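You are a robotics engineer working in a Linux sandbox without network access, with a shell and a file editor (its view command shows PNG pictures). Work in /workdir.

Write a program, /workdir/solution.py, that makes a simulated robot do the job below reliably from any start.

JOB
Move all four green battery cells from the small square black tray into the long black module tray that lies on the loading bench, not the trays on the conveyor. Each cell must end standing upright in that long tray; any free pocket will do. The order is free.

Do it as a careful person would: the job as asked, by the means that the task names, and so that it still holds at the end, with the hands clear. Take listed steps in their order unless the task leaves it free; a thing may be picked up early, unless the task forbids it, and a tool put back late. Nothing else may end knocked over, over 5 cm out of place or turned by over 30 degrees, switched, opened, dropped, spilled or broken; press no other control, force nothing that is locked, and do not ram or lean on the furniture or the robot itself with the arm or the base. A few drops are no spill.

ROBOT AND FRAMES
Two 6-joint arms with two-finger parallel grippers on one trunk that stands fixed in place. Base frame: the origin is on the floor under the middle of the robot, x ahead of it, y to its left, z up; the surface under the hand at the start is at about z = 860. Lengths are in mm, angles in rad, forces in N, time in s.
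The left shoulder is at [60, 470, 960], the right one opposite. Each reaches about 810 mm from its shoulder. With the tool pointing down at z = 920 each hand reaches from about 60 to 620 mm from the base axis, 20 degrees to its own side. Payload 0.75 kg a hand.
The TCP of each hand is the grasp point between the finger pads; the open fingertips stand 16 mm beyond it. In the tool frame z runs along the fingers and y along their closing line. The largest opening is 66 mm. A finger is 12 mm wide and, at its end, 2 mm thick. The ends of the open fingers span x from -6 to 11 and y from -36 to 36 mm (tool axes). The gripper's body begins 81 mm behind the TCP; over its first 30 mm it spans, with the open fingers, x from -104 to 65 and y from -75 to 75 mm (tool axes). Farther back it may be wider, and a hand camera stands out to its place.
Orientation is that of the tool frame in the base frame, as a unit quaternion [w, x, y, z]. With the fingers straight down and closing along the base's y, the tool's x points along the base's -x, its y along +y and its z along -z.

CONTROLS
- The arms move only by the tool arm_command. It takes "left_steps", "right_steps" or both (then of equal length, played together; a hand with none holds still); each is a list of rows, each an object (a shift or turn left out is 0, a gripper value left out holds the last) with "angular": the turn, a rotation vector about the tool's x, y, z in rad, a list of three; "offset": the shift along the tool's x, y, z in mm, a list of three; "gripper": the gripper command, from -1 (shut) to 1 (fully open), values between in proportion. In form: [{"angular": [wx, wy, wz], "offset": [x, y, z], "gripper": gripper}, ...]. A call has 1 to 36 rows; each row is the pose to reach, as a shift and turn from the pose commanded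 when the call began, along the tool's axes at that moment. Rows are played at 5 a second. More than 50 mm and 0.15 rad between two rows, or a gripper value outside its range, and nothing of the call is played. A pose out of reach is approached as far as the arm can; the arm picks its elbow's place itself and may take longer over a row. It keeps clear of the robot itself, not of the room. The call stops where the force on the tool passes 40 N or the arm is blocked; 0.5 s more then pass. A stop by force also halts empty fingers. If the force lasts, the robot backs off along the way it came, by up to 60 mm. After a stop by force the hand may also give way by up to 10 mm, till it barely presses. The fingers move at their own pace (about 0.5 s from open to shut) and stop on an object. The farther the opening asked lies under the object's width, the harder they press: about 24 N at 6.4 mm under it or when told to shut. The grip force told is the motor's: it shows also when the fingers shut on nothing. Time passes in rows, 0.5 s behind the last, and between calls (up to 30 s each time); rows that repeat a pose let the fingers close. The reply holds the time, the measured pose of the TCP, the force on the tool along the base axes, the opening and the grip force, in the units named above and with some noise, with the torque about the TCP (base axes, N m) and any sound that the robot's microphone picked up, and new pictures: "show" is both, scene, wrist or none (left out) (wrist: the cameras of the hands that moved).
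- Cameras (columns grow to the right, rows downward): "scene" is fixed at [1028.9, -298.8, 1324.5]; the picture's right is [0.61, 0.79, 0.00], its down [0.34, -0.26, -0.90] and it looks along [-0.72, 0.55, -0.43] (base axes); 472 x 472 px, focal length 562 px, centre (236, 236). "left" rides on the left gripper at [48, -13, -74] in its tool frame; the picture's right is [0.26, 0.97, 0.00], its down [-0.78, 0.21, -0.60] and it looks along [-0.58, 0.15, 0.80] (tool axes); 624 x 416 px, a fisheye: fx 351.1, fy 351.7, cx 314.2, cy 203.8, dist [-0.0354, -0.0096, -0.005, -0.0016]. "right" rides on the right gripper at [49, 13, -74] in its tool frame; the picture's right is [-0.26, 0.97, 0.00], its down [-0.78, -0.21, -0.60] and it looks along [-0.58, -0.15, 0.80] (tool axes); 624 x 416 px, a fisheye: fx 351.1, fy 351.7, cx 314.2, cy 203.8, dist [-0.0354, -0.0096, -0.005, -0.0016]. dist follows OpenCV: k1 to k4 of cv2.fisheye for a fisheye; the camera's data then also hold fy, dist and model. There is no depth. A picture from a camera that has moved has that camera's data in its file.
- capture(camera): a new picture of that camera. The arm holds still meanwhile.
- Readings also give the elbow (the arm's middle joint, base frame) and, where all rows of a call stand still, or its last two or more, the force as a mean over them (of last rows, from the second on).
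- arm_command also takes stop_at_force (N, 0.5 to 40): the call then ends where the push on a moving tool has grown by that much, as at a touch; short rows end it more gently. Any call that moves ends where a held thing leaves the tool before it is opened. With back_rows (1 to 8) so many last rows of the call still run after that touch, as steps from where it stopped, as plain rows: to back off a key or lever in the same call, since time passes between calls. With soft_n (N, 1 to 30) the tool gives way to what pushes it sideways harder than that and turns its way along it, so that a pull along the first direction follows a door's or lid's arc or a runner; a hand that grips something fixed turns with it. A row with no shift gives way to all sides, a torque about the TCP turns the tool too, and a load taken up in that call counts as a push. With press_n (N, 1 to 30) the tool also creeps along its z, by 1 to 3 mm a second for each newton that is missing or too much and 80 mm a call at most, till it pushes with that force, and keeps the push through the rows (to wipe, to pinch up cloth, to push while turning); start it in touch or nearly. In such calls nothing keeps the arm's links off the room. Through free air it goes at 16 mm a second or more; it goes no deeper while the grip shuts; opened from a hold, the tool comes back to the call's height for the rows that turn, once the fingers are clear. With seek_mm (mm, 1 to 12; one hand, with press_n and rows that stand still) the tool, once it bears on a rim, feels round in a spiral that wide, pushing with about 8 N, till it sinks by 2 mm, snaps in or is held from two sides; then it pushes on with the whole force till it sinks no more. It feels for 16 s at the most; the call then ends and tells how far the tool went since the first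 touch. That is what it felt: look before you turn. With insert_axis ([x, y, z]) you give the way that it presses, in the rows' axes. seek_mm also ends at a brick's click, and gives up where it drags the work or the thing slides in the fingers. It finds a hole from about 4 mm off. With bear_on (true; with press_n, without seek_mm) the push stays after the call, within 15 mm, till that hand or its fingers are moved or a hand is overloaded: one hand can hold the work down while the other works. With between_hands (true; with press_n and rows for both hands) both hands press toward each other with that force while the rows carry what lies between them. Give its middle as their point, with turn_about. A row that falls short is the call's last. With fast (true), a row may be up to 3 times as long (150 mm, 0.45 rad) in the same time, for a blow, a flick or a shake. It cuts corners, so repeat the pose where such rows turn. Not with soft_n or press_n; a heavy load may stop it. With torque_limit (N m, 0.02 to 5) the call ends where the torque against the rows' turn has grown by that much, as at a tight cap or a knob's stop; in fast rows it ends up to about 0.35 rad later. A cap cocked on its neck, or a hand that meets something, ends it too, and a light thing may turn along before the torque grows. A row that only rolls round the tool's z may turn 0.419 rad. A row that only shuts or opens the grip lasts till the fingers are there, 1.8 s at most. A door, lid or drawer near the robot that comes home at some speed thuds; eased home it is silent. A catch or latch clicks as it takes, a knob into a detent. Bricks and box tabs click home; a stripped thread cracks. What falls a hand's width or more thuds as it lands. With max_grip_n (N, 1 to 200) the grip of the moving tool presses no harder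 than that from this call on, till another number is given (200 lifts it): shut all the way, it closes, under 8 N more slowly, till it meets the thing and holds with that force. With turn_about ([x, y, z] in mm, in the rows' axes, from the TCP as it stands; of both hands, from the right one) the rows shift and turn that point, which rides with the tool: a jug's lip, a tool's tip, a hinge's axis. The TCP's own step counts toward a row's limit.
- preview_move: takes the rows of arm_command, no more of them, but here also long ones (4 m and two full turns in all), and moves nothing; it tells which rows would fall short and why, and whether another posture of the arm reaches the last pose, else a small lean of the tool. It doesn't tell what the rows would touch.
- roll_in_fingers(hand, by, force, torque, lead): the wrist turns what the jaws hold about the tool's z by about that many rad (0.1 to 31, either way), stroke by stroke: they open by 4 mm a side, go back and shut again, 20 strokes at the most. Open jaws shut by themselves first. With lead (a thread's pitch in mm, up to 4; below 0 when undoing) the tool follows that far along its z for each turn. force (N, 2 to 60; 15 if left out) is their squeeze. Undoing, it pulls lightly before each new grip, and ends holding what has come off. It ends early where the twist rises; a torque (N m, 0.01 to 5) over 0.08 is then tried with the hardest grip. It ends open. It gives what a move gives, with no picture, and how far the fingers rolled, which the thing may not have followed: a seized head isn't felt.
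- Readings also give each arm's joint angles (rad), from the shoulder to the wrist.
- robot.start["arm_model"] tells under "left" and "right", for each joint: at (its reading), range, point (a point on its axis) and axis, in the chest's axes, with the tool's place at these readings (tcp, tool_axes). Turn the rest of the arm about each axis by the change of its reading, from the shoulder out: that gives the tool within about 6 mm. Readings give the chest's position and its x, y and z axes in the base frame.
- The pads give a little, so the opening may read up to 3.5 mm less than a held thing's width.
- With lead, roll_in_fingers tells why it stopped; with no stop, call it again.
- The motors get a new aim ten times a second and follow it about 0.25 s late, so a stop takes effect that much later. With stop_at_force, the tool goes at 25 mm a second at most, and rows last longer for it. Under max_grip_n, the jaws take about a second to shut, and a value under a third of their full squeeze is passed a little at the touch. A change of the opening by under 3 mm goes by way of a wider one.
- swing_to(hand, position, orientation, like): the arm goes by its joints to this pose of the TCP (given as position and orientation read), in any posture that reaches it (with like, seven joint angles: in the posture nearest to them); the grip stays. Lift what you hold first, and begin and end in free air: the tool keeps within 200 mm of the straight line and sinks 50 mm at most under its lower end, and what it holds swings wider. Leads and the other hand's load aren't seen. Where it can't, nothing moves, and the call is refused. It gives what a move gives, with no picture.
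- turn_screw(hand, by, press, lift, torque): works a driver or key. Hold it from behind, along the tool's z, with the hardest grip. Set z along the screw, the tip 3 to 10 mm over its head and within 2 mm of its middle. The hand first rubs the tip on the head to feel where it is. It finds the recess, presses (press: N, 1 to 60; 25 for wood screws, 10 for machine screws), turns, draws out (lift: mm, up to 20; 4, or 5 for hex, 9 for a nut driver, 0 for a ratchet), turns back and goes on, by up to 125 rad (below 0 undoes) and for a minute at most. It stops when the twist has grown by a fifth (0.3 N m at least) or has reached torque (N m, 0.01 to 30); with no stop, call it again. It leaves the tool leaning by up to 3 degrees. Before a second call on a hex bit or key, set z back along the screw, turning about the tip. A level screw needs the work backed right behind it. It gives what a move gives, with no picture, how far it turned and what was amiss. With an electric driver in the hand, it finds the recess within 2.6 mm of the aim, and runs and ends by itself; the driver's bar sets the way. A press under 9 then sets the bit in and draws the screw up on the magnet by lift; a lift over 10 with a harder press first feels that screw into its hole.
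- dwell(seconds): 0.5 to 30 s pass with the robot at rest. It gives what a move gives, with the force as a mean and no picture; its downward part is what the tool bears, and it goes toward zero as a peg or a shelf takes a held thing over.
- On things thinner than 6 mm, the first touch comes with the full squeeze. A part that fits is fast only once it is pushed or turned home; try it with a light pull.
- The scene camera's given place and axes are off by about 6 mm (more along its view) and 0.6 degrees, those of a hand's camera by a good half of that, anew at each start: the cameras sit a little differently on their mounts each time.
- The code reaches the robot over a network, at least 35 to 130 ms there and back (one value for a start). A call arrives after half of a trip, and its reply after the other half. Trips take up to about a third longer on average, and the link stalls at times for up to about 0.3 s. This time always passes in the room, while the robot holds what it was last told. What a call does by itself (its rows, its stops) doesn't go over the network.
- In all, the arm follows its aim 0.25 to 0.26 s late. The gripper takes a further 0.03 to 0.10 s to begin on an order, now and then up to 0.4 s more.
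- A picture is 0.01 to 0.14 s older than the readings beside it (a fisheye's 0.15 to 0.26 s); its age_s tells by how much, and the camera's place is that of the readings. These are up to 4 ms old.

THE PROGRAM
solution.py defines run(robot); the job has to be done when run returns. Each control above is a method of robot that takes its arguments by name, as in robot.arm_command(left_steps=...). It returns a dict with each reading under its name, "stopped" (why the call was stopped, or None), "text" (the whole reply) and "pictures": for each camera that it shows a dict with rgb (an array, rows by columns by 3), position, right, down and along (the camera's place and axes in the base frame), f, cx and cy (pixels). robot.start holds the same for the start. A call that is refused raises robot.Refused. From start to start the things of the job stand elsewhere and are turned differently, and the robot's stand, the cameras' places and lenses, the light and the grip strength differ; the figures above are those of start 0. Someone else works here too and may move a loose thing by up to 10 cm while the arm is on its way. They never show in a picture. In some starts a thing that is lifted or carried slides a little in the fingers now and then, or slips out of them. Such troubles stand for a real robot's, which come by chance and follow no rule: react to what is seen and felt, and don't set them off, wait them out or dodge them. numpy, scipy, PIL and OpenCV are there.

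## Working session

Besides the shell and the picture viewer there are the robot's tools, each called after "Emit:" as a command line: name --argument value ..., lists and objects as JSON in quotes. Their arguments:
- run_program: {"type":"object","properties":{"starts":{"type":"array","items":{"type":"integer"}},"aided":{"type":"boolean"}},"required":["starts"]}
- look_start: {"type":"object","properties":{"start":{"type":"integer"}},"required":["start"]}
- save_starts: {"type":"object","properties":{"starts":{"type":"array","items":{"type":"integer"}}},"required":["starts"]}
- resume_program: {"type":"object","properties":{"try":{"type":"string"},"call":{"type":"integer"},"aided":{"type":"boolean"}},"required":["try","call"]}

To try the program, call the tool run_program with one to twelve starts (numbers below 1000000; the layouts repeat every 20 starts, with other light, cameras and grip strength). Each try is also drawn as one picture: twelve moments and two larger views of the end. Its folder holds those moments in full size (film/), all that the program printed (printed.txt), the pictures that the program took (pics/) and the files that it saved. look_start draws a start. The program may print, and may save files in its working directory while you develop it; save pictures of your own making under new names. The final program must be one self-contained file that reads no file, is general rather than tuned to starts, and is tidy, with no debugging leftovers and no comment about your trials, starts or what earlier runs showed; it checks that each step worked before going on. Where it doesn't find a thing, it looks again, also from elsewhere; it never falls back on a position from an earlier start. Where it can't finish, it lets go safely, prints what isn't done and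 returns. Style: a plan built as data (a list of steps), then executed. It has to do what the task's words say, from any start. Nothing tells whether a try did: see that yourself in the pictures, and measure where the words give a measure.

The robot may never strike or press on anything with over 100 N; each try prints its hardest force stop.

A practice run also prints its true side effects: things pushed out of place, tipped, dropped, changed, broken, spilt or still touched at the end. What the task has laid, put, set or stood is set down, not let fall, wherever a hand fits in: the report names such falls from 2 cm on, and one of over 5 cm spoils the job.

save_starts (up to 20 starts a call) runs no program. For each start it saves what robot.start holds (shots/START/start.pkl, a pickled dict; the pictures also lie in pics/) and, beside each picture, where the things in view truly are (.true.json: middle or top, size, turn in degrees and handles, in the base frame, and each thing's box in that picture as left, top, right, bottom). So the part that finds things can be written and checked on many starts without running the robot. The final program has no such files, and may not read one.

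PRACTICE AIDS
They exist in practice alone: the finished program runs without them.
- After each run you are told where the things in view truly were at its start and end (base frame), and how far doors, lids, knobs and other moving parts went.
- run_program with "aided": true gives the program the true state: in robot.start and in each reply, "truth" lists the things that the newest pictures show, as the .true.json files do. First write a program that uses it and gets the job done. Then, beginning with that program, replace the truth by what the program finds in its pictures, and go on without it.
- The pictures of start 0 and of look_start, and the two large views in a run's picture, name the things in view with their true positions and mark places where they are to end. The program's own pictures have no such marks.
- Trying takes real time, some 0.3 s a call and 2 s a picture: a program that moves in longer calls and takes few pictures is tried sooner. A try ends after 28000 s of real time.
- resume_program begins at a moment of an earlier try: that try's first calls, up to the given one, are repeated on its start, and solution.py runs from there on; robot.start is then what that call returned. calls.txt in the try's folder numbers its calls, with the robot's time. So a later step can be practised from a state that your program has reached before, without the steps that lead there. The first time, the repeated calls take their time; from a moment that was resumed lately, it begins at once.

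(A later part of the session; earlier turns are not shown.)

```bash
cd /workdir/dev && cat p3_cells.py
```

```text
# ---------------------------------------------------------------- seeing cells

@dataclass
class Cell:
    """One cell, or an array of guesses at one. The axis points from its foot to its top."""
    middle: np.ndarray
    axis: np.ndarray
    support: float = 0.0  # the share of its outline that the picture bears out

    @property
    def foot(self):
        return self.middle - self.axis * CELL_LENGTH / 2

    @property
    def top(self):
        return self.middle + self.axis * CELL_LENGTH / 2

    @property
    def grip_point(self):
        return self.top - self.axis * GRIP_DEPTH + (0 if self.upright else 4.5) * UP  # the fingertips stay off the ground

    @property
    def upright(self):
        return self.axis[2] > np.cos(0.2)

    def carried(self, p, R):
        """This cell, given in the frame (p, R), in the frame that those are given in."""
        return Cell(p + self.middle @ R.T, self.axis @ R.T, self.support)

    def surface(self, eye, spots, floor, radius=CELL_R):
        """Points on the side, none of them under the height floor. spots holds (along, around):
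        along goes from -1 (foot) to 1, around from -1 to 1 over the part that faces the eye."""
        middle, axis = self.middle[..., None, :], self.axis[..., None, :]
        along = np.maximum(spots[:, 0] * CELL_LENGTH / 2, (floor - middle[..., 2]) / np.maximum(axis[..., 2], 0.01))
        out = eye - middle
        out = out - axis * (out * axis).sum(-1, keepdims=True)
        angle = (spots[:, 1] * np.arccos(np.minimum(CELL_R / length(out), 0.9)))[..., None]
        normal = np.cos(angle) * unit(out) + np.sin(angle) * np.cross(axis, unit(out))
        return middle + axis * along[..., None] + radius * normal

    def hull(self):
        across = unit(np.cross(self.axis, [0.6, 0.5, 0.1]))
        rim = turn(self.axis * np.arange(12)[:, None] * np.pi / 6) @ across * CELL_R
        return np.vstack([self.foot + rim, self.top + rim])


SIDES = grid(np.linspace(-0.93, 0.93, 16), [-1.0, 1.0])
ARCS = grid([-1.0, 1.0], np.linspace(-0.85, 0.85, 14))
CAP_RIM = grid([1.0], np.concatenate([np.linspace(1.1, 2.1, 9), -np.linspace(1.1, 2.1, 9)]))


def best_guess(cam, green, guesses, floor):
    """Of the guesses, the one that is most green within its outline and least just outside, and that score.

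    What lies under the height floor is taken as hidden in a pocket."""
    def share(points):
        pixels = cam.project(points)
        seen = cam.clear(pixels)
        return (cam.pick(green, pixels) & seen).sum(-1) / (seen.sum(-1) + 3)

    within = guesses.surface(cam.p, grid(np.linspace(-0.92, 0.92, 9), [-0.6, 0, 0.6]), floor + 3)
    outside = np.concatenate([guesses.surface(cam.p, SIDES[::3], floor, CELL_R + 2.5),
                              guesses.surface(cam.p, ARCS[1::3] * [1.12, 1], floor - 4)], -2)
    score = share(within) - 0.7 * share(outside)
    best = score.argmax()
    return Cell(guesses.middle[best], guesses.axis[best]), score[best]


def trace_outline(cam, cell, floor, reach):
    """For the outline's spots in view: the spot, its outward normal in the picture, the nearest edge, whether there is one."""
    sides = SIDES[cell.middle[2] + SIDES[:, 0] * cell.axis[2] * CELL_LENGTH / 2 > floor + 3]
    cap = CAP_RIM if unit(cam.p - cell.top) @ cell.axis > 0.25 else CAP_RIM[:0]
    spots = np.vstack([sides, ARCS, cap])
    on_side, on_arc, on_cap = np.repeat(np.eye(3, dtype=bool), [len(sides), len(ARCS), len(cap)], 1)
    points = cell.surface(cam.p, spots, floor)
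    pixels = cam.project(points)
    ahead = cam.project(cell.surface(cam.p, spots + 0.01 * np.column_stack([on_side, ~on_side]), floor)) - pixels
    beyond = np.where(on_arc[:, None], points + spots[:, :1] * cell.axis, cell.surface(cam.p, spots, floor, CELL_R + 1))
    normals = unit(ahead[:, ::-1] * [1, -1])
    normals *= np.sign(((cam.project(beyond) - pixels) * normals).sum(1))[:, None]

    steps = np.arange(-reach - 2, reach + 2, 0.25)
    lines = pixels[:, None] + normals[:, None] * steps[:, None]
    profile = np.where(on_cap[:, None], cam.sample(cam.grey, lines) / 3, cam.sample(cam.lime, lines))
    fall = -4 * ndimage.gaussian_filter1d(profile, 3, axis=1, order=1, mode="nearest")
    crests = fall * (fall == ndimage.maximum_filter1d(fall, 5, axis=1)) * (np.abs(steps) <= reach)
    edge = np.arange(len(spots)), (crests / (1 + (steps / reach) ** 2)).argmax(1)
    found = crests[edge] > 4
    seen = cam.clear(pixels) & (found | ~on_cap)
    return spots[seen], normals[seen], lines[edge][seen], found[seen]


def fit_cell(cam, guess, floor, slack):
    """Fits the guess to the picture's edges. slack: how far its middle (x, y, z) and its axis may plausibly be off."""
    frame = unit(np.cross(guess.axis, [0.6, 0.5, 0.1]))
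    frame = np.array([frame, np.cross(guess.axis, frame)])
    scale = cam.f[0] / length(guess.middle - cam.p)

    def posed(x):
        return Cell(guess.middle + x[:3], unit(guess.axis + x[3:] @ frame))

    def misses(x):
        return ((cam.project(posed(x).surface(cam.p, spots, floor)) - edges) * normals).sum(1)

    x = np.zeros(5)
    for reach in (4.0, 2.5, 1.2, 0.7):
        spots, normals, edges, found = trace_outline(cam, posed(x), floor, max(reach * scale, 2.0))
        if found.sum() < 12:
            return Cell(guess.middle, guess.axis)
        x = robust_fit(lambda x: misses(x)[found], x, [*slack, slack[-1]], [max(0.3 * reach * scale, 0.5)])
    cell = posed(x)
    cell.support = (found & (np.abs(misses(x)) < max(0.45 * scale, 1.0))).sum() / (len(found) + 6)
    return cell


def find_cells(cam, trays, held):
    """The cells in view other than the held one: in pockets, standing free or lying."""
    explained, cells = np.zeros_like(cam.hidden), []
    cam = copy.copy(cam)
    cam.hidden = cam.hidden.copy()
    if held is not None:
        cam.cover(cam.hidden, held.hull(), 5)
    for _ in range(2 * CELL_COUNT):
        rest = cv2.morphologyEx((cam.green & (cam.hidden + explained == 0)).astype(np.uint8), cv2.MORPH_OPEN, np.ones((3, 3)))
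        count, labels, stats, _ = cv2.connectedComponentsWithStats(rest)
        if count < 2 or stats[1:, cv2.CC_STAT_AREA].max() < 50:
            break
        blob = labels == 1 + stats[1:, cv2.CC_STAT_AREA].argmax()
        cell = explain_blob(cam, blob, trays)
        if cell is None:
            explained[blob] = 1
        else:
            cells.append(cell)
            cam.cover(explained, cell.hull(), 3)
            cam.cover(cam.hidden, cell.hull(), 1)
    return cells


def explain_blob(cam, blob, trays):
    """The cell that best accounts for a green blob, or None."""
    def scatter(mask, z):
        pixels = np.argwhere(mask)[:, ::-1]
        return cam.on_level(pixels[np.linspace(0, len(pixels) - 1, 70).astype(int)], z)

    def fitted(mask, guesses, floor, slack):
        guess, score = best_guess(cam, mask, guesses, floor)
        return fit_cell(cam, guess, floor, slack) if score > 0.35 else guess

    def standing(mask, level, places=None):
        if places is None:
            places = np.vstack([scatter(mask, level + z) for z in (25, 38, 52)])
        guesses = Cell(at_height(places, level + CELL_LENGTH / 2), np.tile(UP, (len(places), 1)))
        if level == FLOOR_Z:
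            return fitted(mask, guesses, HIDDEN_Z, [10, 10, 0.05, 0.01])
        return fitted(mask, guesses, 0, [10, 10, 0.2, 0.03])

    def lying(mask, level):
        middles, axes = scatter(mask, level + CELL_R), heading(np.arange(15) * np.pi / 15)
        return fitted(mask, Cell(np.repeat(middles, len(axes), 0), np.tile(axes, (len(middles), 1))), 0, [10, 10, 2, 0.15])

    if apart(scatter(blob, TRAY_TOP_Z), cam.p).min() > 3.0 * (cam.p[2] - TRAY_TOP_Z):
        return None
    for tray in trays.values():
        cell = standing(blob, FLOOR_Z, tray.pockets)
        if cell.support > 0.55 and apart(tray.nearest(cell.foot), cell.foot) < 3.5:
            return cell
    whole, socketed = ndimage.binary_propagation(blob, mask=cam.greenish), standing(blob, FLOOR_Z)
    on_bench = [cell for cell in (standing(whole, BENCH_Z), lying(whole, BENCH_Z))
                if not any(tray.covers(cell.middle) for tray in trays.values())]
    best = max([socketed, standing(whole, TRAY_TOP_Z), lying(whole, TRAY_TOP_Z)] + on_bench,
               key=lambda cell: cell.support + 0.05 * (cell is socketed))
    return best if best.support > (0.45 if best is socketed else 0.57) else None


def find_held_cell(cam, expected, pad, R, floor):
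    """The cell between the fingers, searched for round the expected one; failing that, the expected one, without support.

    pad and R are the pads' middle and the tool's axes."""
    cam = copy.copy(cam)
    cam.hidden = np.zeros_like(cam.hidden)
    slack = [5, 5, 5, 0.15]
    cell = fit_cell(cam, expected, floor, slack)
    if cell.support < 0.8:
        tilt, slide, shift = grid(np.arange(-0.6, 0.61, 0.1), np.arange(-45, 15, 3.0), np.arange(-9, 10, 3.0)).T
        axes = turn(tilt[:, None] * R[:, 1]) @ expected.axis
        middles = pad + axes * slide[:, None] + np.cross(axes, R[:, 1]) * shift[:, None]
        guesses = [best_guess(cam, cam.greenish, Cell(middles, axes), floor)[0]]
        guesses += [Cell(pad + slide * expected.axis, expected.axis) for slide in np.arange(-38, 12, 6.0)]
        other = max((fit_cell(cam, guess, floor, slack) for guess in guesses), key=lambda fit: fit.support)
        if other.support > cell.support + 0.03:
            cell = other
    return cell if cell.support > 0.45 else Cell(expected.middle, expected.axis)


def is_top(cam, end, axis):
    """Whether this end of a lying cell is its top: that has a pale rim round the contact, the foot a green one."""
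    across = unit(np.cross(axis, UP))
    flanks = end + grid([-CELL_R + 1.5, CELL_R - 1.5], np.linspace(-3, 3, 7)) @ [across, np.cross(across, axis)]
    return cam.pick(cam.green, cam.project(flanks)).mean() < 0.4


def green_spots(cam):
    """Rough places on the bench of all that is green in a far view."""
    count, _, stats, centres = cv2.connectedComponentsWithStats(cam.green.astype(np.uint8))
    places = cam.on_level(centres[1:], TRAY_TOP_Z + 25)
    areas = stats[1:, cv2.CC_STAT_AREA] * (length(places - cam.p) / cam.f[0]) ** 2
    on_bench = (places[:, 0] > 100) & (places[:, 0] < 780) & (np.abs(places[:, 1]) < 650)
    return list(places[on_bench & (areas > 6 * CELL_R * CELL_R / 3)])


def find_finger_offset(cam, opening):
    """Where the fingers truly are, against their drawing, from the tips' corners on a light ground; or None.

    cam is posed in the tool's frame."""
    corners, pixels = [], []
    for side in (-1, 1):
        corner = TIP_CORNER + [0, side * opening / 2, 0]
        centre = cam.project(corner)
        outward = unit(cam.project(corner + [1.0, -0.5 * side, 0.6]) - centre)
        window = centre + grid(*[np.arange(-32, 32, 0.5)] * 2)
        window = window[length(window - centre) < 32]
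        grey = cam.sample(cam.grey, window)
        ahead, (dark, light) = (window - centre) @ outward, np.percentile(grey, [3, 70])
        finger = grey < (dark + light) / 2
        if light < 1.8 * dark + 20 or ahead[finger].max() > 25:
            return None
        tip = window[finger][ahead[finger].argmax()]
        if not 0.1 < finger[length(window - tip) < 10].mean() < 0.35:
            return None
        corners.append(corner)
        pixels.append(tip + outward)

    def misses(offset):
        return (cam.project(corners + offset) - pixels).ravel()

    offset = robust_fit(misses, np.zeros(3), [10] * 3, (50, 50))
    return offset if np.abs(misses(offset)).max() < 2.5 and length(offset) < 10 else None
```

```bash
cd /workdir/dev && cat p4_arm.py
```

```text
# ---------------------------------------------------------------- the arms

class Arm:
    """One arm, moved by poses (p, R) of its tool as its camera corrects them."""
    JOINTS = [0, 1, 3, 4, 5, 6]  # of the seven that are read, those that move
    NIMBLE = [0, 2, 4]           # of these: waist, elbow and wrist pitch
    PLAY = np.array([2.2, 15.0, 4.5, 3.0, 4.0, 3.0]) / 1000  # by how much friction makes each joint trail its command

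    def __init__(self, robot, side):
        self.robot, self.side, self.reply = robot, side, robot.start
        model, chest = robot.start["arm_model"][side], np.array(robot.start["chest position"])
        self.home = np.array(model["at"])[self.JOINTS]
        self.limits = np.array(model["range"])[self.JOINTS].T
        self.points = np.array(model["point"])[self.JOINTS] + chest
        self.axes = unit(np.array(model["axis"])[self.JOINTS])
        self.home_p = np.array(model["tcp"]) + chest
        self.home_R = Rotation.from_matrix(np.transpose(model["tool_axes"])).as_matrix()
        self.shoulder = self.points[1]
        self.outward = np.sign(self.shoulder[1])
        self.lead = np.zeros(6)                    # of the commands over the joints
        self.droop, self.rise = np.eye(3), 0.0     # the tool's true turn and height against its readings
        self.corrected_at = None                   # where the tool was when these were last found
        self.finger_offset = np.zeros(3)
        self.fingers_measured = False
        self.held = None                           # the cell in the fingers, in tool axes

    def read(self, name):
        return self.reply[f"{self.side}_{name}"]

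    @property
    def angles(self):
        return np.array(self.read("joint angles"))[self.JOINTS]

    @property
    def read_pose(self):
        return np.array(self.read("position")), Rotation.from_quat(np.roll(self.read("orientation"), -1)).as_matrix()

    @property
    def pose(self):
        p, R = self.read_pose
        return p + self.rise * UP, R @ self.droop

    @property
    def pad(self):
        return PAD_MIDDLE + self.finger_offset

    @property
    def gripping(self):
        return abs(self.read("grip_width") - 2 * CELL_R) < 4 and self.read("grasp_force") > 3

    def facing(self, point):
        return bearing(point - self.shoulder)

    @property
    def held_lean(self):
        """How far the tool leans when the held cell is upright."""
        return np.arctan2(-self.held.axis[0], -self.held.axis[2])

    @property
    def crosswise(self):
        return not -0.35 < self.held_lean < LEANS[-1] + 0.05

    def side_spots(self, z):
        """Places before the arm's own shoulder, away from the middle of the bench."""
        steps = (260, 0), (260, 90), (260, -90), (350, 90), (350, -40), (300, 170), (220, -160)
        return [at_height(self.shoulder + [ahead, aside * self.outward, 0], z) for ahead, aside in steps]

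    def forward(self, angles):
        """The tool's pose and the Jacobian at these joint angles."""
        R, shift, axes, points = np.eye(3), np.zeros(3), [], []
        for axis, point, step in zip(self.axes, self.points, turn(self.axes * (angles - self.home)[:, None])):
            axes.append(R @ axis)
            points.append(R @ point + shift)
            shift, R = shift + R @ (point - step @ point), R @ step
        p = R @ self.home_p + shift
        return p, R @ self.home_R, np.vstack([np.cross(axes, p - np.array(points)).T, np.transpose(axes)])

    def solve(self, p, R, angles):
        """Joint angles near the given ones that put the tool at this pose, or None."""
        weights = np.repeat([1.0, 200.0], 3)
        for _ in range(40):
            here, axes, jacobian = self.forward(angles)
            miss = np.append(p - here, rotvec_of(R @ axes.T)) * weights
            if length(miss) < 0.03:
                return angles
            jacobian = jacobian * weights[:, None]
            step = np.linalg.solve(jacobian.T @ jacobian + 30 * np.eye(6), jacobian.T @ miss)
            angles = np.clip(angles + step / max(1, np.abs(step).max() / 0.3), *self.limits)
        return None

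    def posture(self, p, R, elbow_spare=0.4):
        """Joint angles for this corrected pose, well within the joints' ranges and with the wrist bent, or None."""
        low, high = self.limits[0] + [0.1, 0.1, elbow_spare, 0.1, 0.1, 0.1], self.limits[1] - 0.1
        for roll in (self.home[5], 2.0, -2.0):
            angles = self.solve(p - self.rise * UP, R @ self.droop.T, np.append(self.home[:5], roll))
            if angles is not None and (low < angles).all() and (angles < high).all() and angles[4] > 0.25:
                return angles
        return None

    def reaches(self, p, R):
        """Whether the tool can be at this pose and straight above it at travelling height."""
        return all(self.posture(point, R) is not None for point in (at_height(p, max(p[2], TRAVEL_Z)), p))

    def place_of(self, point):
        p, R = self.pose
        return p + R @ point

    def command(self, rows, **options):
        self.reply = self.robot.arm_command(**{f"{self.side}_steps": rows}, **options)
        if self.reply["stopped"]:
            self.lead = np.zeros(6)
            raise Trouble(f"the {self.side} arm was stopped: {self.reply['stopped']}")

    def follow(self, path):
        """Plays a list of (joint angles, the commands' lead over them)."""
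        base = self.angles + self.lead
        for chunk in (path[i:i + 36] for i in range(0, len(path), 36)):
            before, (base_p, base_R, _) = self.angles, self.forward(base)
            aims = [self.forward(angles + lead) for angles, lead in chunk]
            self.command([{"offset": ((p - base_p) @ base_R).tolist(), "angular": rotvec_of(base_R.T @ R).tolist()}
                          for p, R, _ in aims])
            base, lead = sum(chunk[-1]), chunk[-1][1]
            driven = (self.angles - before) * np.sign(lead) > 0.01
            self.lead = np.where(driven, lead, np.clip(base - self.angles, -self.PLAY, self.PLAY))

    def move(self, p, R, pace=25.0):
        """Moves the tool in a straight line, pace mm a row, each joint's command running ahead by its play."""
        here, axes = self.pose
        first, lead = self.angles, self.lead
        start_p, start_R, _ = self.forward(first)
        shift = p - here
        goal = self.posture(p, R) if length(rotvec_of(R @ axes.T)) > 0.5 else first
        goal = None if goal is None else self.solve(start_p + shift, start_R @ self.droop @ axes.T @ R @ self.droop.T, goal)
        if goal is None:
            raise Trouble(f"the {self.side} arm cannot reach {p.round()}")
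        swing = goal - first
        turns = [self.forward(first + part * swing)[1] for part in np.linspace(0, 1, 5)]
        twist = 4 * max(length(rotvec_of(a.T @ b)) for a, b in zip(turns, turns[1:]))
        count = int(max(length(shift) / pace, twist / 0.08)) + 1
        angles, path = first, []
        for part in np.arange(1, count + 1) / count:
            last, angles = angles, self.solve(start_p + part * shift, self.forward(first + part * swing)[1], angles)
            if angles is None:
                raise Trouble(f"the {self.side} arm has no straight way to {p.round()}")
            lead = np.clip(lead + (angles - last) * self.PLAY / 0.001, -self.PLAY, self.PLAY)
            path.append((angles, lead))
        self.follow(path)

    def nudge(self, point, shift):
        """Shifts a point of the tool by a little, with the three joints that stick least."""
        p, R, jacobian = self.forward(self.angles)
        rates = jacobian[:3] + np.cross(jacobian[3:].T, R @ self.droop @ point).T
        step = np.zeros(6)
        step[self.NIMBLE] = np.linalg.solve(rates[:, self.NIMBLE], shift)
        way = np.sign(step) * (np.abs(step) * length(rates.T) > 0.35)
        lead = np.where(way == 0, self.lead, way * np.maximum(way * self.lead, 0.5 * self.PLAY))
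        self.follow([(self.angles + part * step, lead) for part in (0.5, 1, 1, 1)])

    def feel_down(self, point, aim, free_z):
        """Lowers a point of the tool in small steps, steering it at each, till it is at aim or bears on something.

        Down to free_z the way should be free; that stretch shows how much of the force read is the joints' friction."""
        step, friction, unspent = 2.2, 4.0, 0.0
        for _ in range(45):
            before = self.place_of(point)
            if before[2] < aim[2] + 0.5:
                return
            self.nudge(point, 0.8 * (aim - before) * FLAT - step * UP)
            z, push = self.place_of(point)[2], self.read("wrist_force")[2]
            if z <= free_z:
                unspent = max(0.0, unspent + step + 1.5 * (z - before[2]))
            elif z < before[2] - 1:
                friction = max(friction, push)
            if unspent > 5.5 or push > friction + 4:
                return

    def above(self, p, R):
        """The pose over this one at travelling height, leaning as much farther forward as the reach asks."""
        hanging = 0.0 if self.held is None else -(R @ self.held.foot)[2] - CELL_LENGTH + GRIP_DEPTH - PAD_MIDDLE[2]
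        top = at_height(p, max(p[2], TRAVEL_Z + max(hanging, 0.0)))
        leaned = (turn(lean * np.cross(heading(self.facing(p)), UP)) @ R for lean in LEANS)
        return top, next((axes for axes in leaned if self.posture(top, axes, 0.25) is not None), R)

    def rise_clear(self):
        top, R = self.above(*self.pose)
        if self.pose[0][2] < top[2] - 12:
            self.move(top, R, pace=15)

    def travel(self, p, R):
        """Goes up, across at travelling height and down."""
        self.rise_clear()
        top, axes = self.above(p, R)
        self.move(top, axes)
        if p[2] < top[2] or not np.allclose(axes, R):
            self.move(p, R, pace=15)

    def set_opening(self, opening):
        self.command([{"gripper": min(2 * opening / FULL_OPENING - 1, 1.0)}] * 4)

    def camera(self, fresh=True):
        """The hand's picture, posed by the corrected readings and with the fingers masked."""
        if fresh:
            self.command([{"offset": [0, 0, 0]}], show="wrist")
        cam = Camera(self.reply["pictures"][self.side])
        (read_p, read_R), (p, R) = self.read_pose, self.pose
        cam = cam.at(p + R @ read_R.T @ (cam.p - read_p), R @ read_R.T @ cam.R)
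        for side in (-1, 1):
            finger = (FINGER_HULL + [0, self.read("grip_width") / 2, 0]) * [1, side, 1] + self.finger_offset
            cam.cover(cam.hidden, p + finger @ R.T, 2 if self.fingers_measured else 8)
        return cam

    def level(self, assumed):
        """Levels the hand's camera on the pockets in view, and takes the correction over for the tool."""
        p, R = self.pose
        doubt = 1.0 if self.corrected_at is None else min(0.05 + length(p - self.corrected_at) / 600, 1.0)
        cam, pockets, patches = level_camera(assumed, p, doubt)
        if patches:
            tilt = cam.R @ assumed.R.T
            self.rise += (cam.p - p - tilt @ (assumed.p - p))[2]
            self.droop = turn(rotvec_of(self.droop @ R.T @ tilt @ R))
            self.corrected_at = p if self.corrected_at is not None or len(pockets) > 40 else None
        return cam, pockets, patches


@dataclass
class View:
    """What one picture of a hand's camera shows."""
    cam: Camera
    pockets: np.ndarray
    trays: dict
    held: Cell = None

    @cached_property
    def cells(self):
        return find_cells(self.cam, self.trays, self.held)

    def seated(self, cell):
        """Whether the cell stands in a pocket of the long tray."""
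        tray = self.trays.get("long")
        return (tray is not None and cell.upright and abs(cell.foot[2] - FLOOR_Z) < 3
                and apart(tray.nearest(cell.foot), cell.foot) < 4)

    def evenness(self, points):
        """For each point of the bench: 1 where only its even colour shows, -1 where something else does, 0 out of view."""
        cam, load = self.cam, np.zeros_like(self.cam.hidden)
        if self.held is not None:
            cam.cover(load, self.held.hull(), 8)
        pixels = cam.project(points)
        seen = cam.inside(pixels) & ~cam.pick(cv2.dilate(cam.hidden, np.ones((15, 15))) + load, pixels)
        relief = cv2.morphologyEx(cv2.GaussianBlur(cam.shade, (0, 0), 1.5), cv2.MORPH_GRADIENT, np.ones((7, 7)))
        return seen * np.where(cam.sample(relief, pixels) < 0.15, 1, -1)
```

```bash
cd /workdir/dev && cat p5_job.py
```

```text
# ---------------------------------------------------------------- the job

@dataclass
class Step:
    action: str               # a method of Job
    place: np.ndarray = None  # roughly where, for the steps that need it


@dataclass
class Sighting:
    place: np.ndarray
    upright: bool
    done: bool
    distance: float  # from the camera


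PICKING = [Step("grasp"), Step("lift")]
PLACING = [Step("carry"), Step("insert"), Step("release")]
SETTING_ASIDE = [Step("set_down"), Step("let_go")]


class Job:
    def __init__(self, robot):
        self.robot = robot
        self.arms = [Arm(robot, side) for side in ("left", "right")]
        self.arm = None     # the one at work
        self.view = None    # its latest
        self.trays = {}     # as last seen
        self.taken = []     # where cells have been seen since the last survey, or a pocket would not do
        self.hints = []     # where a cell has left the fingers, or wants a second look
        self.laid = []      # where a cell has been laid on the bare bench
        self.cell = None    # the one to be picked up
        self.pocket = None  # the one it is to go into
        self.setbacks = 0   # since it was gripped
        self.placed = 0     # cells seen standing in the long tray
        self.finished = False

    # -- looking

    def look(self, arm=None, fresh=True):
        arm = arm or self.arm
        cam, pockets, patches = arm.level(arm.camera(fresh))
        self.view = View(cam, pockets, identify_trays(cam, pockets, patches, self.trays))
        self.trays.update(self.view.trays)
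        if arm.held is not None:
            if not arm.gripping:
                raise Trouble("the cell has left the fingers")
            p, R = arm.pose
            expected = arm.held.carried(p, R)
            self.view.held = find_held_cell(cam, expected, p + R @ arm.pad, R, 0 if self.pocket is None else HIDDEN_Z)
            arm.held = self.view.held.carried(-p @ R, R.T)
        return self.view

    def see_held(self):
        held = self.look().held
        if not held.support:
            raise Trouble("the cell is not to be made out between the fingers")
        return held

    def look_at(self, place, z):
        """Looks from the height z, with the place in a part of the picture that the fingers and their load leave free."""
        arm = self.arm
        yaw = arm.facing(place)
        slant, aside = (0.4, 0.0) if arm.held is None else (0.2, 30 * arm.outward)
        for lean in LEANS:
            back = (z + 75 - TRAY_TOP_Z) * np.tan(slant + 0.65 * lean) - 50
            p, R = at_height(place, z) + turn(yaw * UP) @ [-back, aside, 0], tool_axes(yaw, lean)
            if arm.posture(p, R) is not None:
                arm.travel(p, R)
                return self.look()
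        raise Trouble(f"the {arm.side} arm cannot look at {place.round()}")

    def lookouts(self, sightings):
        """Places worth a look, the likeliest first."""
        def unexplained(place, within):
            return all(apart(place, sighting.place) > within for sighting in sightings)

        spots = green_spots(Camera(self.robot.capture(camera="scene")["pictures"]["scene"]))
        yield from self.hints[-1:]
        for spot in spots:
            if unexplained(spot, 60):
                yield np.mean([other for other in spots if apart(other, spot) < 200], 0)
        yield from (place for place in spots + thinned(self.taken + self.hints, 40) if unexplained(place, 45))
        if "square" in self.trays:
            yield self.trays["square"].middle
        middle = self.trays["long"].middle[1] if "long" in self.trays else 0
        for y in (100, 300, 480, -100, -300, -480):
            for x in (330, 500, 650):
                yield np.array([x, middle + y, TRAY_TOP_Z])

    def survey(self):
        """Looks round till the long tray and all the cells are found."""
        sightings = []
        for place in self.lookouts(sightings):
            self.engage(self.arm_for([place]))
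            try:
                view = self.look_at(place, LOOKOUT_Z)
            except Trouble as trouble:
                print(trouble)
                continue
            earlier = set(range(len(sightings)))
            for cell in view.cells:
                sighting = Sighting(cell.middle, cell.upright, view.seated(cell), apart(cell.middle, view.cam.p))
                same = min(earlier, key=lambda i: apart(sightings[i].place, cell.middle), default=None)
                if same is None or apart(sightings[same].place, cell.middle) > 35:
                    sightings.append(sighting)
                else:
                    earlier.remove(same)
                    sightings[same] = min(sightings[same], sighting, key=lambda other: other.distance)
            if len(sightings) >= CELL_COUNT and "long" in self.trays:
                break
        return sightings

    # -- the arms' turns

    def arm_for(self, *targets):
        """The arm with the least reach to go to one place of each of the targets."""
        def stretch(arm):
            return max(apart(places, arm.shoulder).min() for places in targets) - 25 * (arm is self.arm)
        return min(self.arms, key=stretch)

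    @staticmethod
    def park(arm):
        home = at_height(arm.shoulder + [240, 0, 0], LOOKOUT_Z)
        if length(arm.pose[0] - home) > 30:
            arm.travel(home, tool_axes(0.0, 0.0))

    def engage(self, arm):
        """Makes this the arm at work, with the other out of its way."""
        if arm is not self.arm:
            self.park(next(other for other in self.arms if other is not arm))
            self.arm = arm

    def measure_fingers(self):
        """Finds the fingertips against the bare bench, since the camera sits a little differently on each mount."""
        arm = self.arm
        for spot in arm.side_spots(TRAVEL_Z):
            arm.travel(spot, tool_axes(0.0, 0.0))
            cam, (p, R) = arm.camera(), arm.pose
            offset = find_finger_offset(cam.at((cam.p - p) @ R, R.T @ cam.R), arm.read("grip_width"))
            if offset is not None:
                arm.finger_offset = offset
                break
        arm.fingers_measured = True

    # -- picking up

    def find(self, place):
        """Goes to the cell near this place with the arm that reaches best."""
        self.engage(self.arm_for([place], self.free_pockets(LEANS[-1], place)))
        self.arm.set_opening(FULL_OPENING)
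        if not self.arm.fingers_measured:
            self.measure_fingers()
        view = self.look_at(place, TRAVEL_Z + 20)
        waiting = [cell for cell in view.cells if not view.seated(cell)]
        if not waiting:
            self.hints.append(place)
            raise Trouble(f"no cell to be moved is near {place.round()}")
        self.cell = min(waiting, key=lambda cell: apart(cell.middle, place))

    def standing_grip(self):
        """The tool's axes for a standing cell, leaning as little as the reach to it and to the long tray allows."""
        arm, point = self.arm, self.cell.grip_point
        for lean in LEANS:
            R = tool_axes(arm.facing(point), lean)
            pockets = at_height(self.free_pockets(lean, point)[:3], point[2])
            if arm.reaches(point - R @ arm.pad, R) and all(arm.reaches(p, tool_axes(arm.facing(p), lean)) for p in pockets):
                return R
        raise Trouble(f"the {arm.side} arm cannot reach the cell at {point.round()}")

    def lying_grip(self):
        """The tool's axes for a lying cell, with its top ahead; a look along it tells which end that is.

        Where there is room the fingers lean back, so that leaning them forward will stand the cell up."""
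        arm, middle = self.arm, self.cell.middle
        self.cell.axis *= np.sign(self.cell.axis @ heading(arm.facing(middle)))
        arm.travel(middle + 85 * UP - 75 * self.cell.axis * FLAT, tool_axes(bearing(self.cell.axis), 0.35))
        self.see_cell()
        if is_top(self.view.cam, self.cell.foot, self.cell.axis):
            self.cell.axis *= -1
        arm.set_opening(NARROW_OPENING)
        lean = LEAN_BACK if any(apart(middle, place) < 30 for place in self.laid) else 0.0
        for askew in (0.0, 0.25, -0.25):
            R = tool_axes(bearing(self.cell.axis) + askew, lean)
            if arm.posture(self.cell.grip_point - R @ arm.pad, R, elbow_spare=0.25) is not None:
                return R
        raise Trouble(f"the {arm.side} arm cannot reach the cell at {middle.round()}")

    def see_cell(self):
        """Finds the cell anew. Gives the point where it is to be gripped."""
        cell = min(self.look().cells, key=lambda cell: apart(cell.middle, self.cell.middle), default=None)
        if cell is None or apart(cell.middle, self.cell.middle) > 20 or abs(cell.axis @ self.cell.axis) < 0.9:
            raise Trouble("the cell is no longer where it was")
        self.cell = Cell(cell.middle, cell.axis * np.sign(cell.axis @ self.cell.axis))
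        return self.cell.grip_point

    def grasp(self):
        """Comes down round the cell in stages, finding it anew at each, and shuts the fingers."""
        arm = self.arm
        R = self.standing_grip() if self.cell.upright else self.lying_grip()
        arm.travel(self.cell.grip_point + 55 * UP - R @ arm.pad, R)
        tolerance = np.array([1.5, 1.5, 4.0] if self.cell.upright else [5.0, 2.5, 2.0])  # ahead, aside, up
        for height in (12, 0, 0, 0, None):
            point = self.see_cell()
            miss = (arm.place_of(arm.pad) - point) @ turn(bearing(-R[:, 0]) * UP)
            if (np.abs(miss) < tolerance * (2 if height is None else 1)).all():
                break
            if height is None:
                raise Trouble("the fingers do not settle round the cell")
            arm.move(point + height * UP - R @ arm.pad, R, pace=8)
        self.shut()

    def shut(self):
        arm = self.arm
        arm.set_opening(0)
        if not arm.gripping:
            raise Trouble("the fingers did not close on the cell")
        p, R = arm.pose
        held, between = self.cell.carried(-p @ R, R.T), np.array([1.0, 0.0, 1.0])  # the pads centre and align it
        arm.held, self.setbacks = Cell(arm.pad + (held.middle - arm.pad) * between, unit(held.axis * between)), 0
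        self.taken = [place for place in self.taken if apart(place, self.cell.middle) > 35]

    def lift(self):
        arm = self.arm
        p, R = arm.pose
        if arm.place_of(arm.held.foot)[2] < TRAY_TOP_Z + 5:
            arm.move(p + 25 * UP, R, pace=4)
        arm.rise_clear()
        if self.see_held().foot[2] < TRAY_TOP_Z + 30:
            raise Trouble("the cell did not come up")

    # -- putting down

    def free_pockets(self, lean, leaving=None):
        """The long tray's pockets that leave the fingers room, nearest first. leaving: a cell that is not in the way.

        The camera needs other pockets to go by: on both sides and, unless it leans to look ahead, before them."""
        tray = self.trays["long"]
        pockets = tray.pockets[(tray.margins(tray.pockets) > [45 if lean < 0.2 else 25, 70]).all(1)]
        for place in self.taken:
            if leaving is None or apart(place, leaving) > 35:
                pockets = pockets[apart(pockets, place) > CELL_SPACING]
        if not len(pockets):
            raise Trouble("the long tray has no room")
        return pockets[np.argsort(apart(pockets, self.arm.shoulder))]

    def pose_over(self, place, z, swivel=0.0, pitch=0.0):
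        """The tool's pose that has the held cell's foot over the place at the height z, the cell upright or pitched forward."""
        arm = self.arm
        yaw = arm.facing(place) + swivel
        R = tool_axes(yaw, arm.held_lean - pitch)
        R = turn(np.cross(R @ arm.held.axis, np.cos(pitch) * UP + np.sin(pitch) * heading(yaw))) @ R
        return at_height(place, z) - R @ arm.held.foot, R

    def first_in_reach(self, pockets):
        return next((p for p in pockets[:5] if self.arm.posture(*self.pose_over(p, TRAY_TOP_Z + 35)) is not None), None)

    def carry(self):
        """Takes the cell over a pocket that is seen to be free."""
        arm = self.arm
        if arm.crosswise:
            raise Trouble("the cell sits crosswise in the fingers")
        for _ in range(3):
            wanted = self.first_in_reach(self.free_pockets(arm.held_lean))
            if wanted is None:
                break
            view = self.look_at(wanted, TRAVEL_Z + 10)
            self.taken += [cell.middle for cell in view.cells]
            pockets = self.free_pockets(arm.held_lean)
            if "long" in view.trays:
                empty = cKDTree(view.pockets).query(pockets)[0] < 2
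                self.pocket = self.first_in_reach(pockets[empty & (apart(pockets, wanted) < 70)])
                if self.pocket is not None:
                    arm.travel(*self.pose_over(self.pocket, TRAY_TOP_Z + 35))
                    return
        raise Trouble("no free pocket of the long tray is in sight and reach")

    def see_pocket(self):
        """Finds the pocket and the held cell anew. Gives the height of the cell's foot."""
        held = self.see_held()
        tray = self.trays["long"]
        matching = cKDTree(tray.pockets).query(self.view.pockets)[0] < 4
        if matching.sum() < 6 or apart(tray.nearest(self.pocket), self.pocket) > 7:
            raise Trouble("the pocket is no longer where it was")
        self.pocket = tray.nearest(self.pocket)
        return held.foot[2]

    def insert(self):
        """Lowers the cell to the pocket's floor; where it misses the mouth, it starts over."""
        arm = self.arm
        z = self.see_pocket()
        if any(apart(cell.middle, self.pocket) < CELL_SPACING - 15 for cell in self.view.cells):
            raise Trouble("another cell is too near the pocket")
        for _ in range(8):
            if z > TRAY_TOP_Z - 5:
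                arm.move(*self.pose_over(self.pocket, TRAY_TOP_Z + 13), pace=5)
                self.see_pocket()
            aim = at_height(self.pocket, FLOOR_Z) - AIM_SHORT * heading(arm.facing(self.pocket))
            arm.feel_down(arm.held.foot, aim, TRAY_TOP_Z + 1)
            z = self.see_pocket()
            if z < FLOOR_Z + 2:
                return
        raise Trouble("the cell does not go into the pocket")

    def release(self):
        """Lets go, rises and sees that the cell stands in its pocket."""
        pocket, self.pocket, self.arm.held = self.pocket, None, None
        self.taken.append(pocket)
        self.arm.set_opening(NARROW_OPENING)
        view = self.look_at(pocket, TRAVEL_Z + 10)
        if not any(view.seated(cell) and apart(cell.foot, pocket) < 15 for cell in view.cells):
            raise Trouble("the cell is not seen standing in its pocket")
        self.placed += 1

    # -- setting aside

    def bare_spot(self, swivel, pitch):
        """A place on the bench with room for the held cell and for the hand to lean either way over it."""
        arm = self.arm
        for spot in arm.side_spots(BENCH_Z):
            room = grid(np.arange(-130, 171, 5.0), np.arange(-50, 51, 5.0), [0])
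            room = spot + room @ turn((arm.facing(spot) + swivel) * UP).T
            if (arm.posture(*self.pose_over(spot, BENCH_Z, swivel, pitch)) is None
                    or any(tray.covers(room, 25).any() for tray in self.trays.values())):
                continue
            evenness = np.array([self.look_at(half.mean(0), LOOKOUT_Z).evenness(room) for half in np.array_split(room, 2)])
            if (evenness > 0).any(0).mean() > 0.5 and (evenness < 0).any(0).mean() < 0.02:
                return spot
        raise Trouble("no bare part of the bench is in reach")

    def set_down(self):
        """Brings the held cell close over the bare bench: upright if the hand can lean that far, else lying."""
        arm = self.arm
        swivel = 1.4 * arm.outward  # keeps the wrist bent
        pitch = 0.0 if arm.held_lean < LEAN_MOST else np.pi / 2
        spot = self.bare_spot(swivel, pitch)
        arm.travel(*self.pose_over(spot, BENCH_Z + 60, swivel, pitch))
        self.look()
        arm.move(*self.pose_over(spot, BENCH_Z + (35 if pitch else 26), swivel, pitch), pace=5)
        if pitch:
            self.laid.append(arm.place_of(arm.held.middle))

    def let_go(self):
        """Lowers the held cell till something bears it, opens the fingers and rises."""
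        arm = self.arm
        for _ in range(5):
            foot = arm.place_of(arm.held.foot)
            arm.feel_down(arm.held.foot, at_height(foot, BENCH_Z - 15), foot[2] - 12)
            if arm.place_of(arm.held.foot)[2] > foot[2] - 2:
                break
        self.hints.append(arm.place_of(arm.held.middle))
        arm.held = None
        arm.set_opening(FULL_OPENING)
        arm.rise_clear()

    # -- planning and running

    def plan(self):
        """The steps that are left."""
        arm = self.arm
        if arm is not None and arm.held is not None:
            return [Step("lift")] + (SETTING_ASIDE if arm.crosswise or self.setbacks > 2 else PLACING)
        sightings = self.survey()
        self.taken = [sighting.place for sighting in sightings]
        self.placed = sum(sighting.done for sighting in sightings)
        waiting = [sighting for sighting in sightings if not sighting.done and "long" in self.trays]
        waiting.sort(key=lambda sighting: (not sighting.upright, -self.arm.outward * sighting.place[1]))
        return [step for sighting in waiting
                for step in [Step("find", sighting.place)] + PICKING + (PLACING if sighting.upright else SETTING_ASIDE)]

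    def execute(self, steps):
        for step in steps:
            getattr(self, step.action)(*([] if step.place is None else [step.place]))

    def recover(self):
        """After a trouble: a pocket that was tried is left alone, and an empty hand opens and rises."""
        arm, self.setbacks = self.arm, self.setbacks + 1
        if self.pocket is not None:
            self.taken.append(self.pocket)
            self.pocket = None
        if arm is not None and (arm.held is None or not arm.gripping):
            if arm.held is not None:
                self.hints.append(arm.pose[0])
            arm.held = None
            arm.set_opening(max(arm.read("grip_width"), NARROW_OPENING))
            arm.rise_clear()

    def attempt(self, action, *arguments):
        """Whether the action went through; if not, its trouble is printed."""
        try:
            action(*arguments)
        except (Trouble, self.robot.Refused) as trouble:
            print(f"Trouble: {trouble}")
            return False
        return True

    def work(self):
        """One round: plans and, if anything is left to do, does it."""
        self.recover()
        steps = self.plan()
        self.finished = not steps
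        self.execute(steps)

    def run(self):
        for arm in self.arms:
            self.look(arm, fresh=False)
        for _ in range(ROUNDS):
            if self.attempt(self.work) and self.finished:
                break
        self.attempt(self.recover)
        for step in SETTING_ASIDE:
            if self.arm is not None and self.arm.held is not None:
                self.attempt(self.execute, [step])
        for arm in self.arms:
            self.attempt(self.park, arm)
        if self.finished and self.placed >= CELL_COUNT:
            print(f"All {CELL_COUNT} cells stand in the long tray.")
        else:
            print(f"Not done: only {self.placed} of the {CELL_COUNT} cells were last seen standing in the long tray.")


def run(robot):
    Job(robot).run()
```

```bash
cd /workdir/dev && cat dbg.py x_drop.py build.sh t21.py t15.py rv.py tr.sh; ls /workdir /workdir/runs 2>/dev/null | head -80
```

```text
# development wrapper: logging only
import pickle as _pk, time as _t, os as _os
np.set_printoptions(suppress=True,linewidth=220,precision=1)
class _Rec:
    def __init__(s,robot): s._r=robot; s.start=robot.start; s.Refused=robot.Refused; s.log=[]
    def __getattr__(s,n):
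        def f(**k):
            r=getattr(s._r,n)(**k); s.log.append((n,k,r)); return r
        return f
_F=open('trace.txt','w') if _os.path.exists('printed.txt') else None
def _p(*a): print(*a,file=_F,flush=True)
def _wrap(cls,name,after=None,before=None):
    f=getattr(cls,name)
    def g(self,*a,**k):
        if before: before(self,*a,**k)
        try: r=f(self,*a,**k)
        except Trouble as e:
            if name in ('execute','plan'): _p('!! TROUBLE',e)
            raise
        if after: after(self,r,*a,**k)
        return r
    setattr(cls,name,g)
def _mv(s,r,p,R,pace=25): _p('  move #%d'%len(s.robot.log),s.side[0],'t',s.reply['time_s'],p,'err',s.pose[0]-p,'rot',np.degrees(rotvec_of(s.pose[1]@R.T)),'lean %.0f'%np.degrees(np.arccos(-R[2,2].clip(-1,1))),'F',s.read('wrist_force'))
def _lk(s,v,arm=None,fresh=True):
    a=arm or s.arm
    _p('  look #%d'%len(s.robot.log),a.side[0],len(v.pockets),{k:t.middle[:2].round().tolist() for k,t in v.trays.items()},'rise %.1f'%a.rise,np.degrees(rotvec_of(a.droop)),*(['held',a.held.middle-a.pad,np.degrees(a.held.axis[:2]),'%.2f'%a.held.support] if a.held is not None else []))
    s.robot.views.append((len(s.robot.log),a.side,v.cam.p,v.cam.R,a.pose,a.finger_offset,v.trays,v.held))
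_fc=find_cells
def find_cells(*a):
    r=_fc(*a); _p('    cells',*['%s %.2f/%.2f;'%(c.middle,c.axis[2],c.support) for c in r]); return r
_wrap(Arm,'move',_mv); _wrap(Job,'look',_lk)
def _nd(s,r,point,shift):
    j=s.robot.job
    f=s.place_of(point)-(at_height(j.pocket,TRAY_TOP_Z) if s.held is not None and j.pocket is not None else 0)
    T=turn(s.facing(s.pose[0])*UP)
    _p('   nudge #%d'%len(s.robot.log),shift@T,'->',f@T,'Fz',s.read('wrist_force')[2])
_wrap(Arm,'nudge',_nd)
_wrap(Job,'see_pocket',lambda s,r:_p('    foot',(s.view.held.foot-at_height(s.pocket,TRAY_TOP_Z))@turn(s.arm.facing(s.arm.pose[0])*UP)))
_wrap(Job,'measure_fingers',lambda s,r:_p('  fingers',s.arm.side,s.arm.finger_offset))
for _n in ['find','grasp','lift','carry','insert','release','survey','execute','plan']+[n for n in ['set_down','let_go','lying_grip'] if hasattr(Job,n)]:
    _wrap(Job,_n,before=(lambda n:lambda s,*a,**k:_p(n.upper(),*(a if n=='find' else [])))(_n))
_T0=_t.time()
def _dump(rec):
    import cv2 as _c
    log=[(n,k,{**r,'pictures':{c:{**p,'rgb':_c.imencode('.png',p['rgb'])[1]} for c,p in (r.get('pictures') or {}).items()}}) for n,k,r in rec.log]
    V=[(n,s,p,R,po,fo,{k:(t_.yaw,t_.pockets) for k,t_ in tr.items()},(h.middle,h.axis) if h else None) for n,s,p,R,po,fo,tr,h in rec.views]
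    _pk.dump((rec.start,log,V),open('log.pkl','wb')); _p('real %.0f cpu %.0f'%(_t.time()-_T0,_t.process_time()))
def run(robot):
    rec=_Rec(robot); rec.views=[]
    try: rec.job=Job(rec); rec.job.run()
    finally: _dump(rec)

_lift=Job.lift
def _lift2(s):
    _lift(s)
    if getattr(s,'dropped',0): return
    s.dropped=1; arm=s.arm
    rng=np.random.default_rng(int(abs(s.robot.start['left_wrist_force'][0]*1000+s.robot.start['right_position'][1]*77)))
    p,R=arm.pose; goal=at_height(s.free_pockets(arm.held_lean)[0],p[2]); part=rng.uniform(0.15,1.0)
    arm.travel(p+part*(goal-p),R); _p('TEST DROP at',arm.pose[0],part)
    arm.set_opening(24); s.robot.dwell(seconds=1); raise Trouble('test drop')
Job.lift=_lift2
_it=is_top
def is_top(*a):
    r=_it(*a); _p('   is_top',r); return r

_ev=View.evenness
def _ev2(s,p):
    r=_ev(s,p); _p('   even',(r>0).mean(),(r<0).mean()); return r
View.evenness=_ev2
#!/bin/bash
cd /workdir/dev
cat p1_base.py p2_trays.py p3_cells.py p4_arm.py p5_job.py > final.py
if [ "$1" = final ]; then cp final.py ../solution.py; else cat final.py dbg.py $2 > ../solution.py; fi
python3 -m py_compile ../solution.py
exec(open('/workdir/dev/replay.py').read().split("def one")[0])
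import re
ims=[]
L=[('011_start0',79),('011_start3',77)]
for d in [d for a in sys.argv[1:] for d in sorted(glob.glob('/workdir/runs/'+a+'*'))]:
    n=None
    for line in open(d+'/trace.txt'):
        m=re.search(r'look #(\d+)',line)
        if m: n=int(m[1])
        if 'is_top' in line: L.append((d.split('/')[-1],n))
for run,n in L:
    start,log,V=load(run); v=[v for v in V if v[0]==n][0]
    cam,rgb,trays,held=viewcam(start,log,v)
    cs=[c for c in find_cells(cam,trays,held) if not c.upright]
    if not cs: print(run,n,'none'); continue
    c=cs[0]; c.axis*=np.sign(c.axis@(c.middle-cam.p))
    a=unit(np.cross(c.axis,UP)); b=np.cross(a,c.axis)
    g=grid(np.linspace(14,-14,140),np.linspace(-14,14,140))
    px=cam.project(c.foot+g[:,:1]*b+g[:,1:]*a).reshape(140,140,2).astype(np.float32)
    im=cv2.remap(rgb,px,None,cv2.INTER_LINEAR); cv2.circle(im,(70,70),45,(255,0,0),1)
    r=is_top(cam,c.foot,c.axis)
    im=cv2.resize(im,(210,210)); cv2.putText(im,'%s:%d %s'%(run[1:3]+run[9:],n,r),(2,15),0,0.5,(255,0,255),1); ims.append(im)
while len(ims)%6: ims.append(ims[0]*0)
save('rv.png',np.vstack([np.hstack(ims[i:i+6]) for i in range(0,len(ims),6)]))
exec(open('/workdir/dev/replay.py').read().split("def one")[0])
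ims=[]
for a in sys.argv[1:]:
    run,n=a.split(':'); n=int(n)
    start,log,V=load(run)
    v=[v for v in V if v[0]==n][0]
    cam,rgb,trays,held=viewcam(start,log,v)
    im=gam(rgb).copy()
    cs,_=cv2.findContours(cam.green.astype(np.uint8),cv2.RETR_LIST,cv2.CHAIN_APPROX_NONE); cv2.drawContours(im,cs,-1,(255,0,255),1)
    for c in find_cells(cam,trays,held): draw(im,cam,c)
    cv2.putText(im,a,(5,25),0,0.7,(255,0,255),2); ims.append(im)
while len(ims)%2: ims.append(ims[0]*0)
save('rv.png',np.vstack([np.hstack(ims[i:i+2]) for i in range(0,len(ims),2)]))
# replay views of a run: python rv.py RUN call1 call2 ...
import sys
exec(open('/workdir/dev/tv.py').read())
def load(run):
    import glob
    d=sorted(glob.glob(f'/workdir/runs/{run}*'),key=len)[0]
    start,log,V=pickle.load(open(d+'/log.pkl','rb'))
    for n,k,r in log:
        for c,p in r['pictures'].items(): p['rgb']=cv2.imdecode(p['rgb'],1)
    return start,log,V
def camof(start,log,v):
    n,side,p,R=v[:4]
    r=log[n-1][2] if n else start
    return Camera(r['pictures'][side]).at(p,R), r['pictures'][side]['rgb'], r
if __name__=='__main__':
    start,log,V=load(sys.argv[1])
    ims=[]
    for n in map(int,sys.argv[2:]):
        vs=[v for v in V if v[0]==n]
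        if vs:
            v=vs[0]; cam,rgb,r=camof(start,log,v)
            im=gam(rgb).copy()
            for k,(yaw,pk) in v[6].items():
                for u in cam.project(pk): cv2.circle(im,tuple(np.rint(u).astype(int).tolist()),2,(255,255,0),-1)
            if v[7] is not None: draw(im,cam,Cell(*v[7]))
        else:
            im=gam(list(log[n-1][2]['pictures'].values())[0]['rgb']).copy(); im=cv2.resize(im,(624,416))
        cv2.putText(im,str(n),(5,25),0,0.8,(255,0,255),2); ims.append(im)
    while len(ims)%2: ims.append(ims[0]*0)
    save('rv.png',np.vstack([np.hstack(ims[i:i+2]) for i in range(0,len(ims),2)]))
#!/bin/bash
# tr.sh RUNDIR before after : context round troubles
grep -v "nudge" /workdir/runs/$1/trace.txt | cut -c1-190 | grep -B$2 -A$3 -m${4:-2} TROUBLE
/workdir:
__pycache__
dev
dev_v1
pics
runs
shots
solution.py
start0

/workdir/runs:
002_start0
003_start0
004_start0
005_start0
005_start1
006_start0
006_start1
007_start0
007_start1
007_start2
007_start3
007_start4
007_start5
008_start10
008_start11
008_start12
008_start13
008_start14
008_start15
008_start16
008_start17
008_start6
008_start7
008_start8
008_start9
009_start10
009_start11
009_start16
009_start18
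009_start19
009_start20
009_start21
009_start22
009_start23
009_start24
009_start25
009_start9
010_start0
010_start3
011_start0
011_start3
012_start0
012_start1
012_start2
012_start3
012_start4
012_start5
013_start0
013_start1
013_start11
013_start3
013_start4
013_start9
```

```bash
cd /workdir/dev && export OMP_NUM_THREADS=1 OPENBLAS_NUM_THREADS=1 && ./build.sh dbg x_drop.py && cat replay.py tv.py && python3 t21.py 012 013
```

```text
# replay find_cells over logged views; list all that are not seated cells
exec(open('/workdir/dev/rv.py').read().split("if __name__")[0])
import glob,multiprocessing as mp
def viewcam(start,log,v):
    cam,rgb,r=camof(start,log,v); (p,R),fo,side=v[4],v[5],v[1]
    for s in (-1,1): cam.cover(cam.hidden,p+((FINGER_HULL+[0,r[side+'_grip_width']/2,0])*[1,s,1]+fo)@R.T,2 if fo.any() else 8)
    return cam,rgb,{k:Tray(k,*t) for k,t in v[6].items()},(Cell(*v[7]) if v[7] else None)
def one(d):
    start,log,V=load(d.split('/')[-1]); out=[]; n=0
    for v in V:
        if v[4][0][2]<985 or v[0]==0: continue
        cam,rgb,trays,held=viewcam(start,log,v)
        for c in find_cells(cam,trays,held):
            if c.upright and abs(c.foot[2]-FLOOR_Z)<3 and any(apart(t.nearest(c.foot),c.foot)<4 for t in trays.values()): n+=1
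            else: out.append('%s #%d %s %.2f/%.2f d%.0f %s'%(d[-11:],v[0],c.middle.round(),c.axis[2],c.support,apart(c.middle,cam.p),list(trays)))
    return n,out
if __name__=='__main__':
    ds=[d for a in sys.argv[1:] for d in sorted(glob.glob('/workdir/runs/'+a+'*'))]
    R=mp.Pool(2).map(one,ds,1)
    print('seated',sum(r[0] for r in R),'other',sum(len(r[1]) for r in R))
    for r in R:
        for l in r[1]: print(l)
import os; os.environ['OMP_NUM_THREADS']='1'; os.environ['OPENBLAS_NUM_THREADS']='1'
for f in ['p1_base','p2_trays','p3_cells']: exec(compile(open(f'/workdir/dev/{f}.py').read(),f,'exec'))
import pickle,time,json
from geo import save,gam
np.set_printoptions(suppress=True,linewidth=200,precision=2)
def qR(q): return Rotation.from_quat([*q[1:],q[0]]).as_matrix()
def mk(pic,r,h):
    c=Camera(pic); p=np.array(r[h+'_position']); R=qR(r[h+'_orientation']); w=r[h+'_grip_width']
    for s in (-1,1): c.cover(c.hidden,p+((FINGER_HULL+[0,w/2,0])*[1,s,1])@R.T,6)
    return c,p,R,w
def draw(im,c,cell,col=(255,0,0),k=1):
    for u in c.project(cell.surface(c.p,np.vstack([SIDES,ARCS,CAP_RIM]),0)): cv2.circle(im,tuple(np.rint((u+0.5)*k-0.5).astype(int)),1,col,-1)
```

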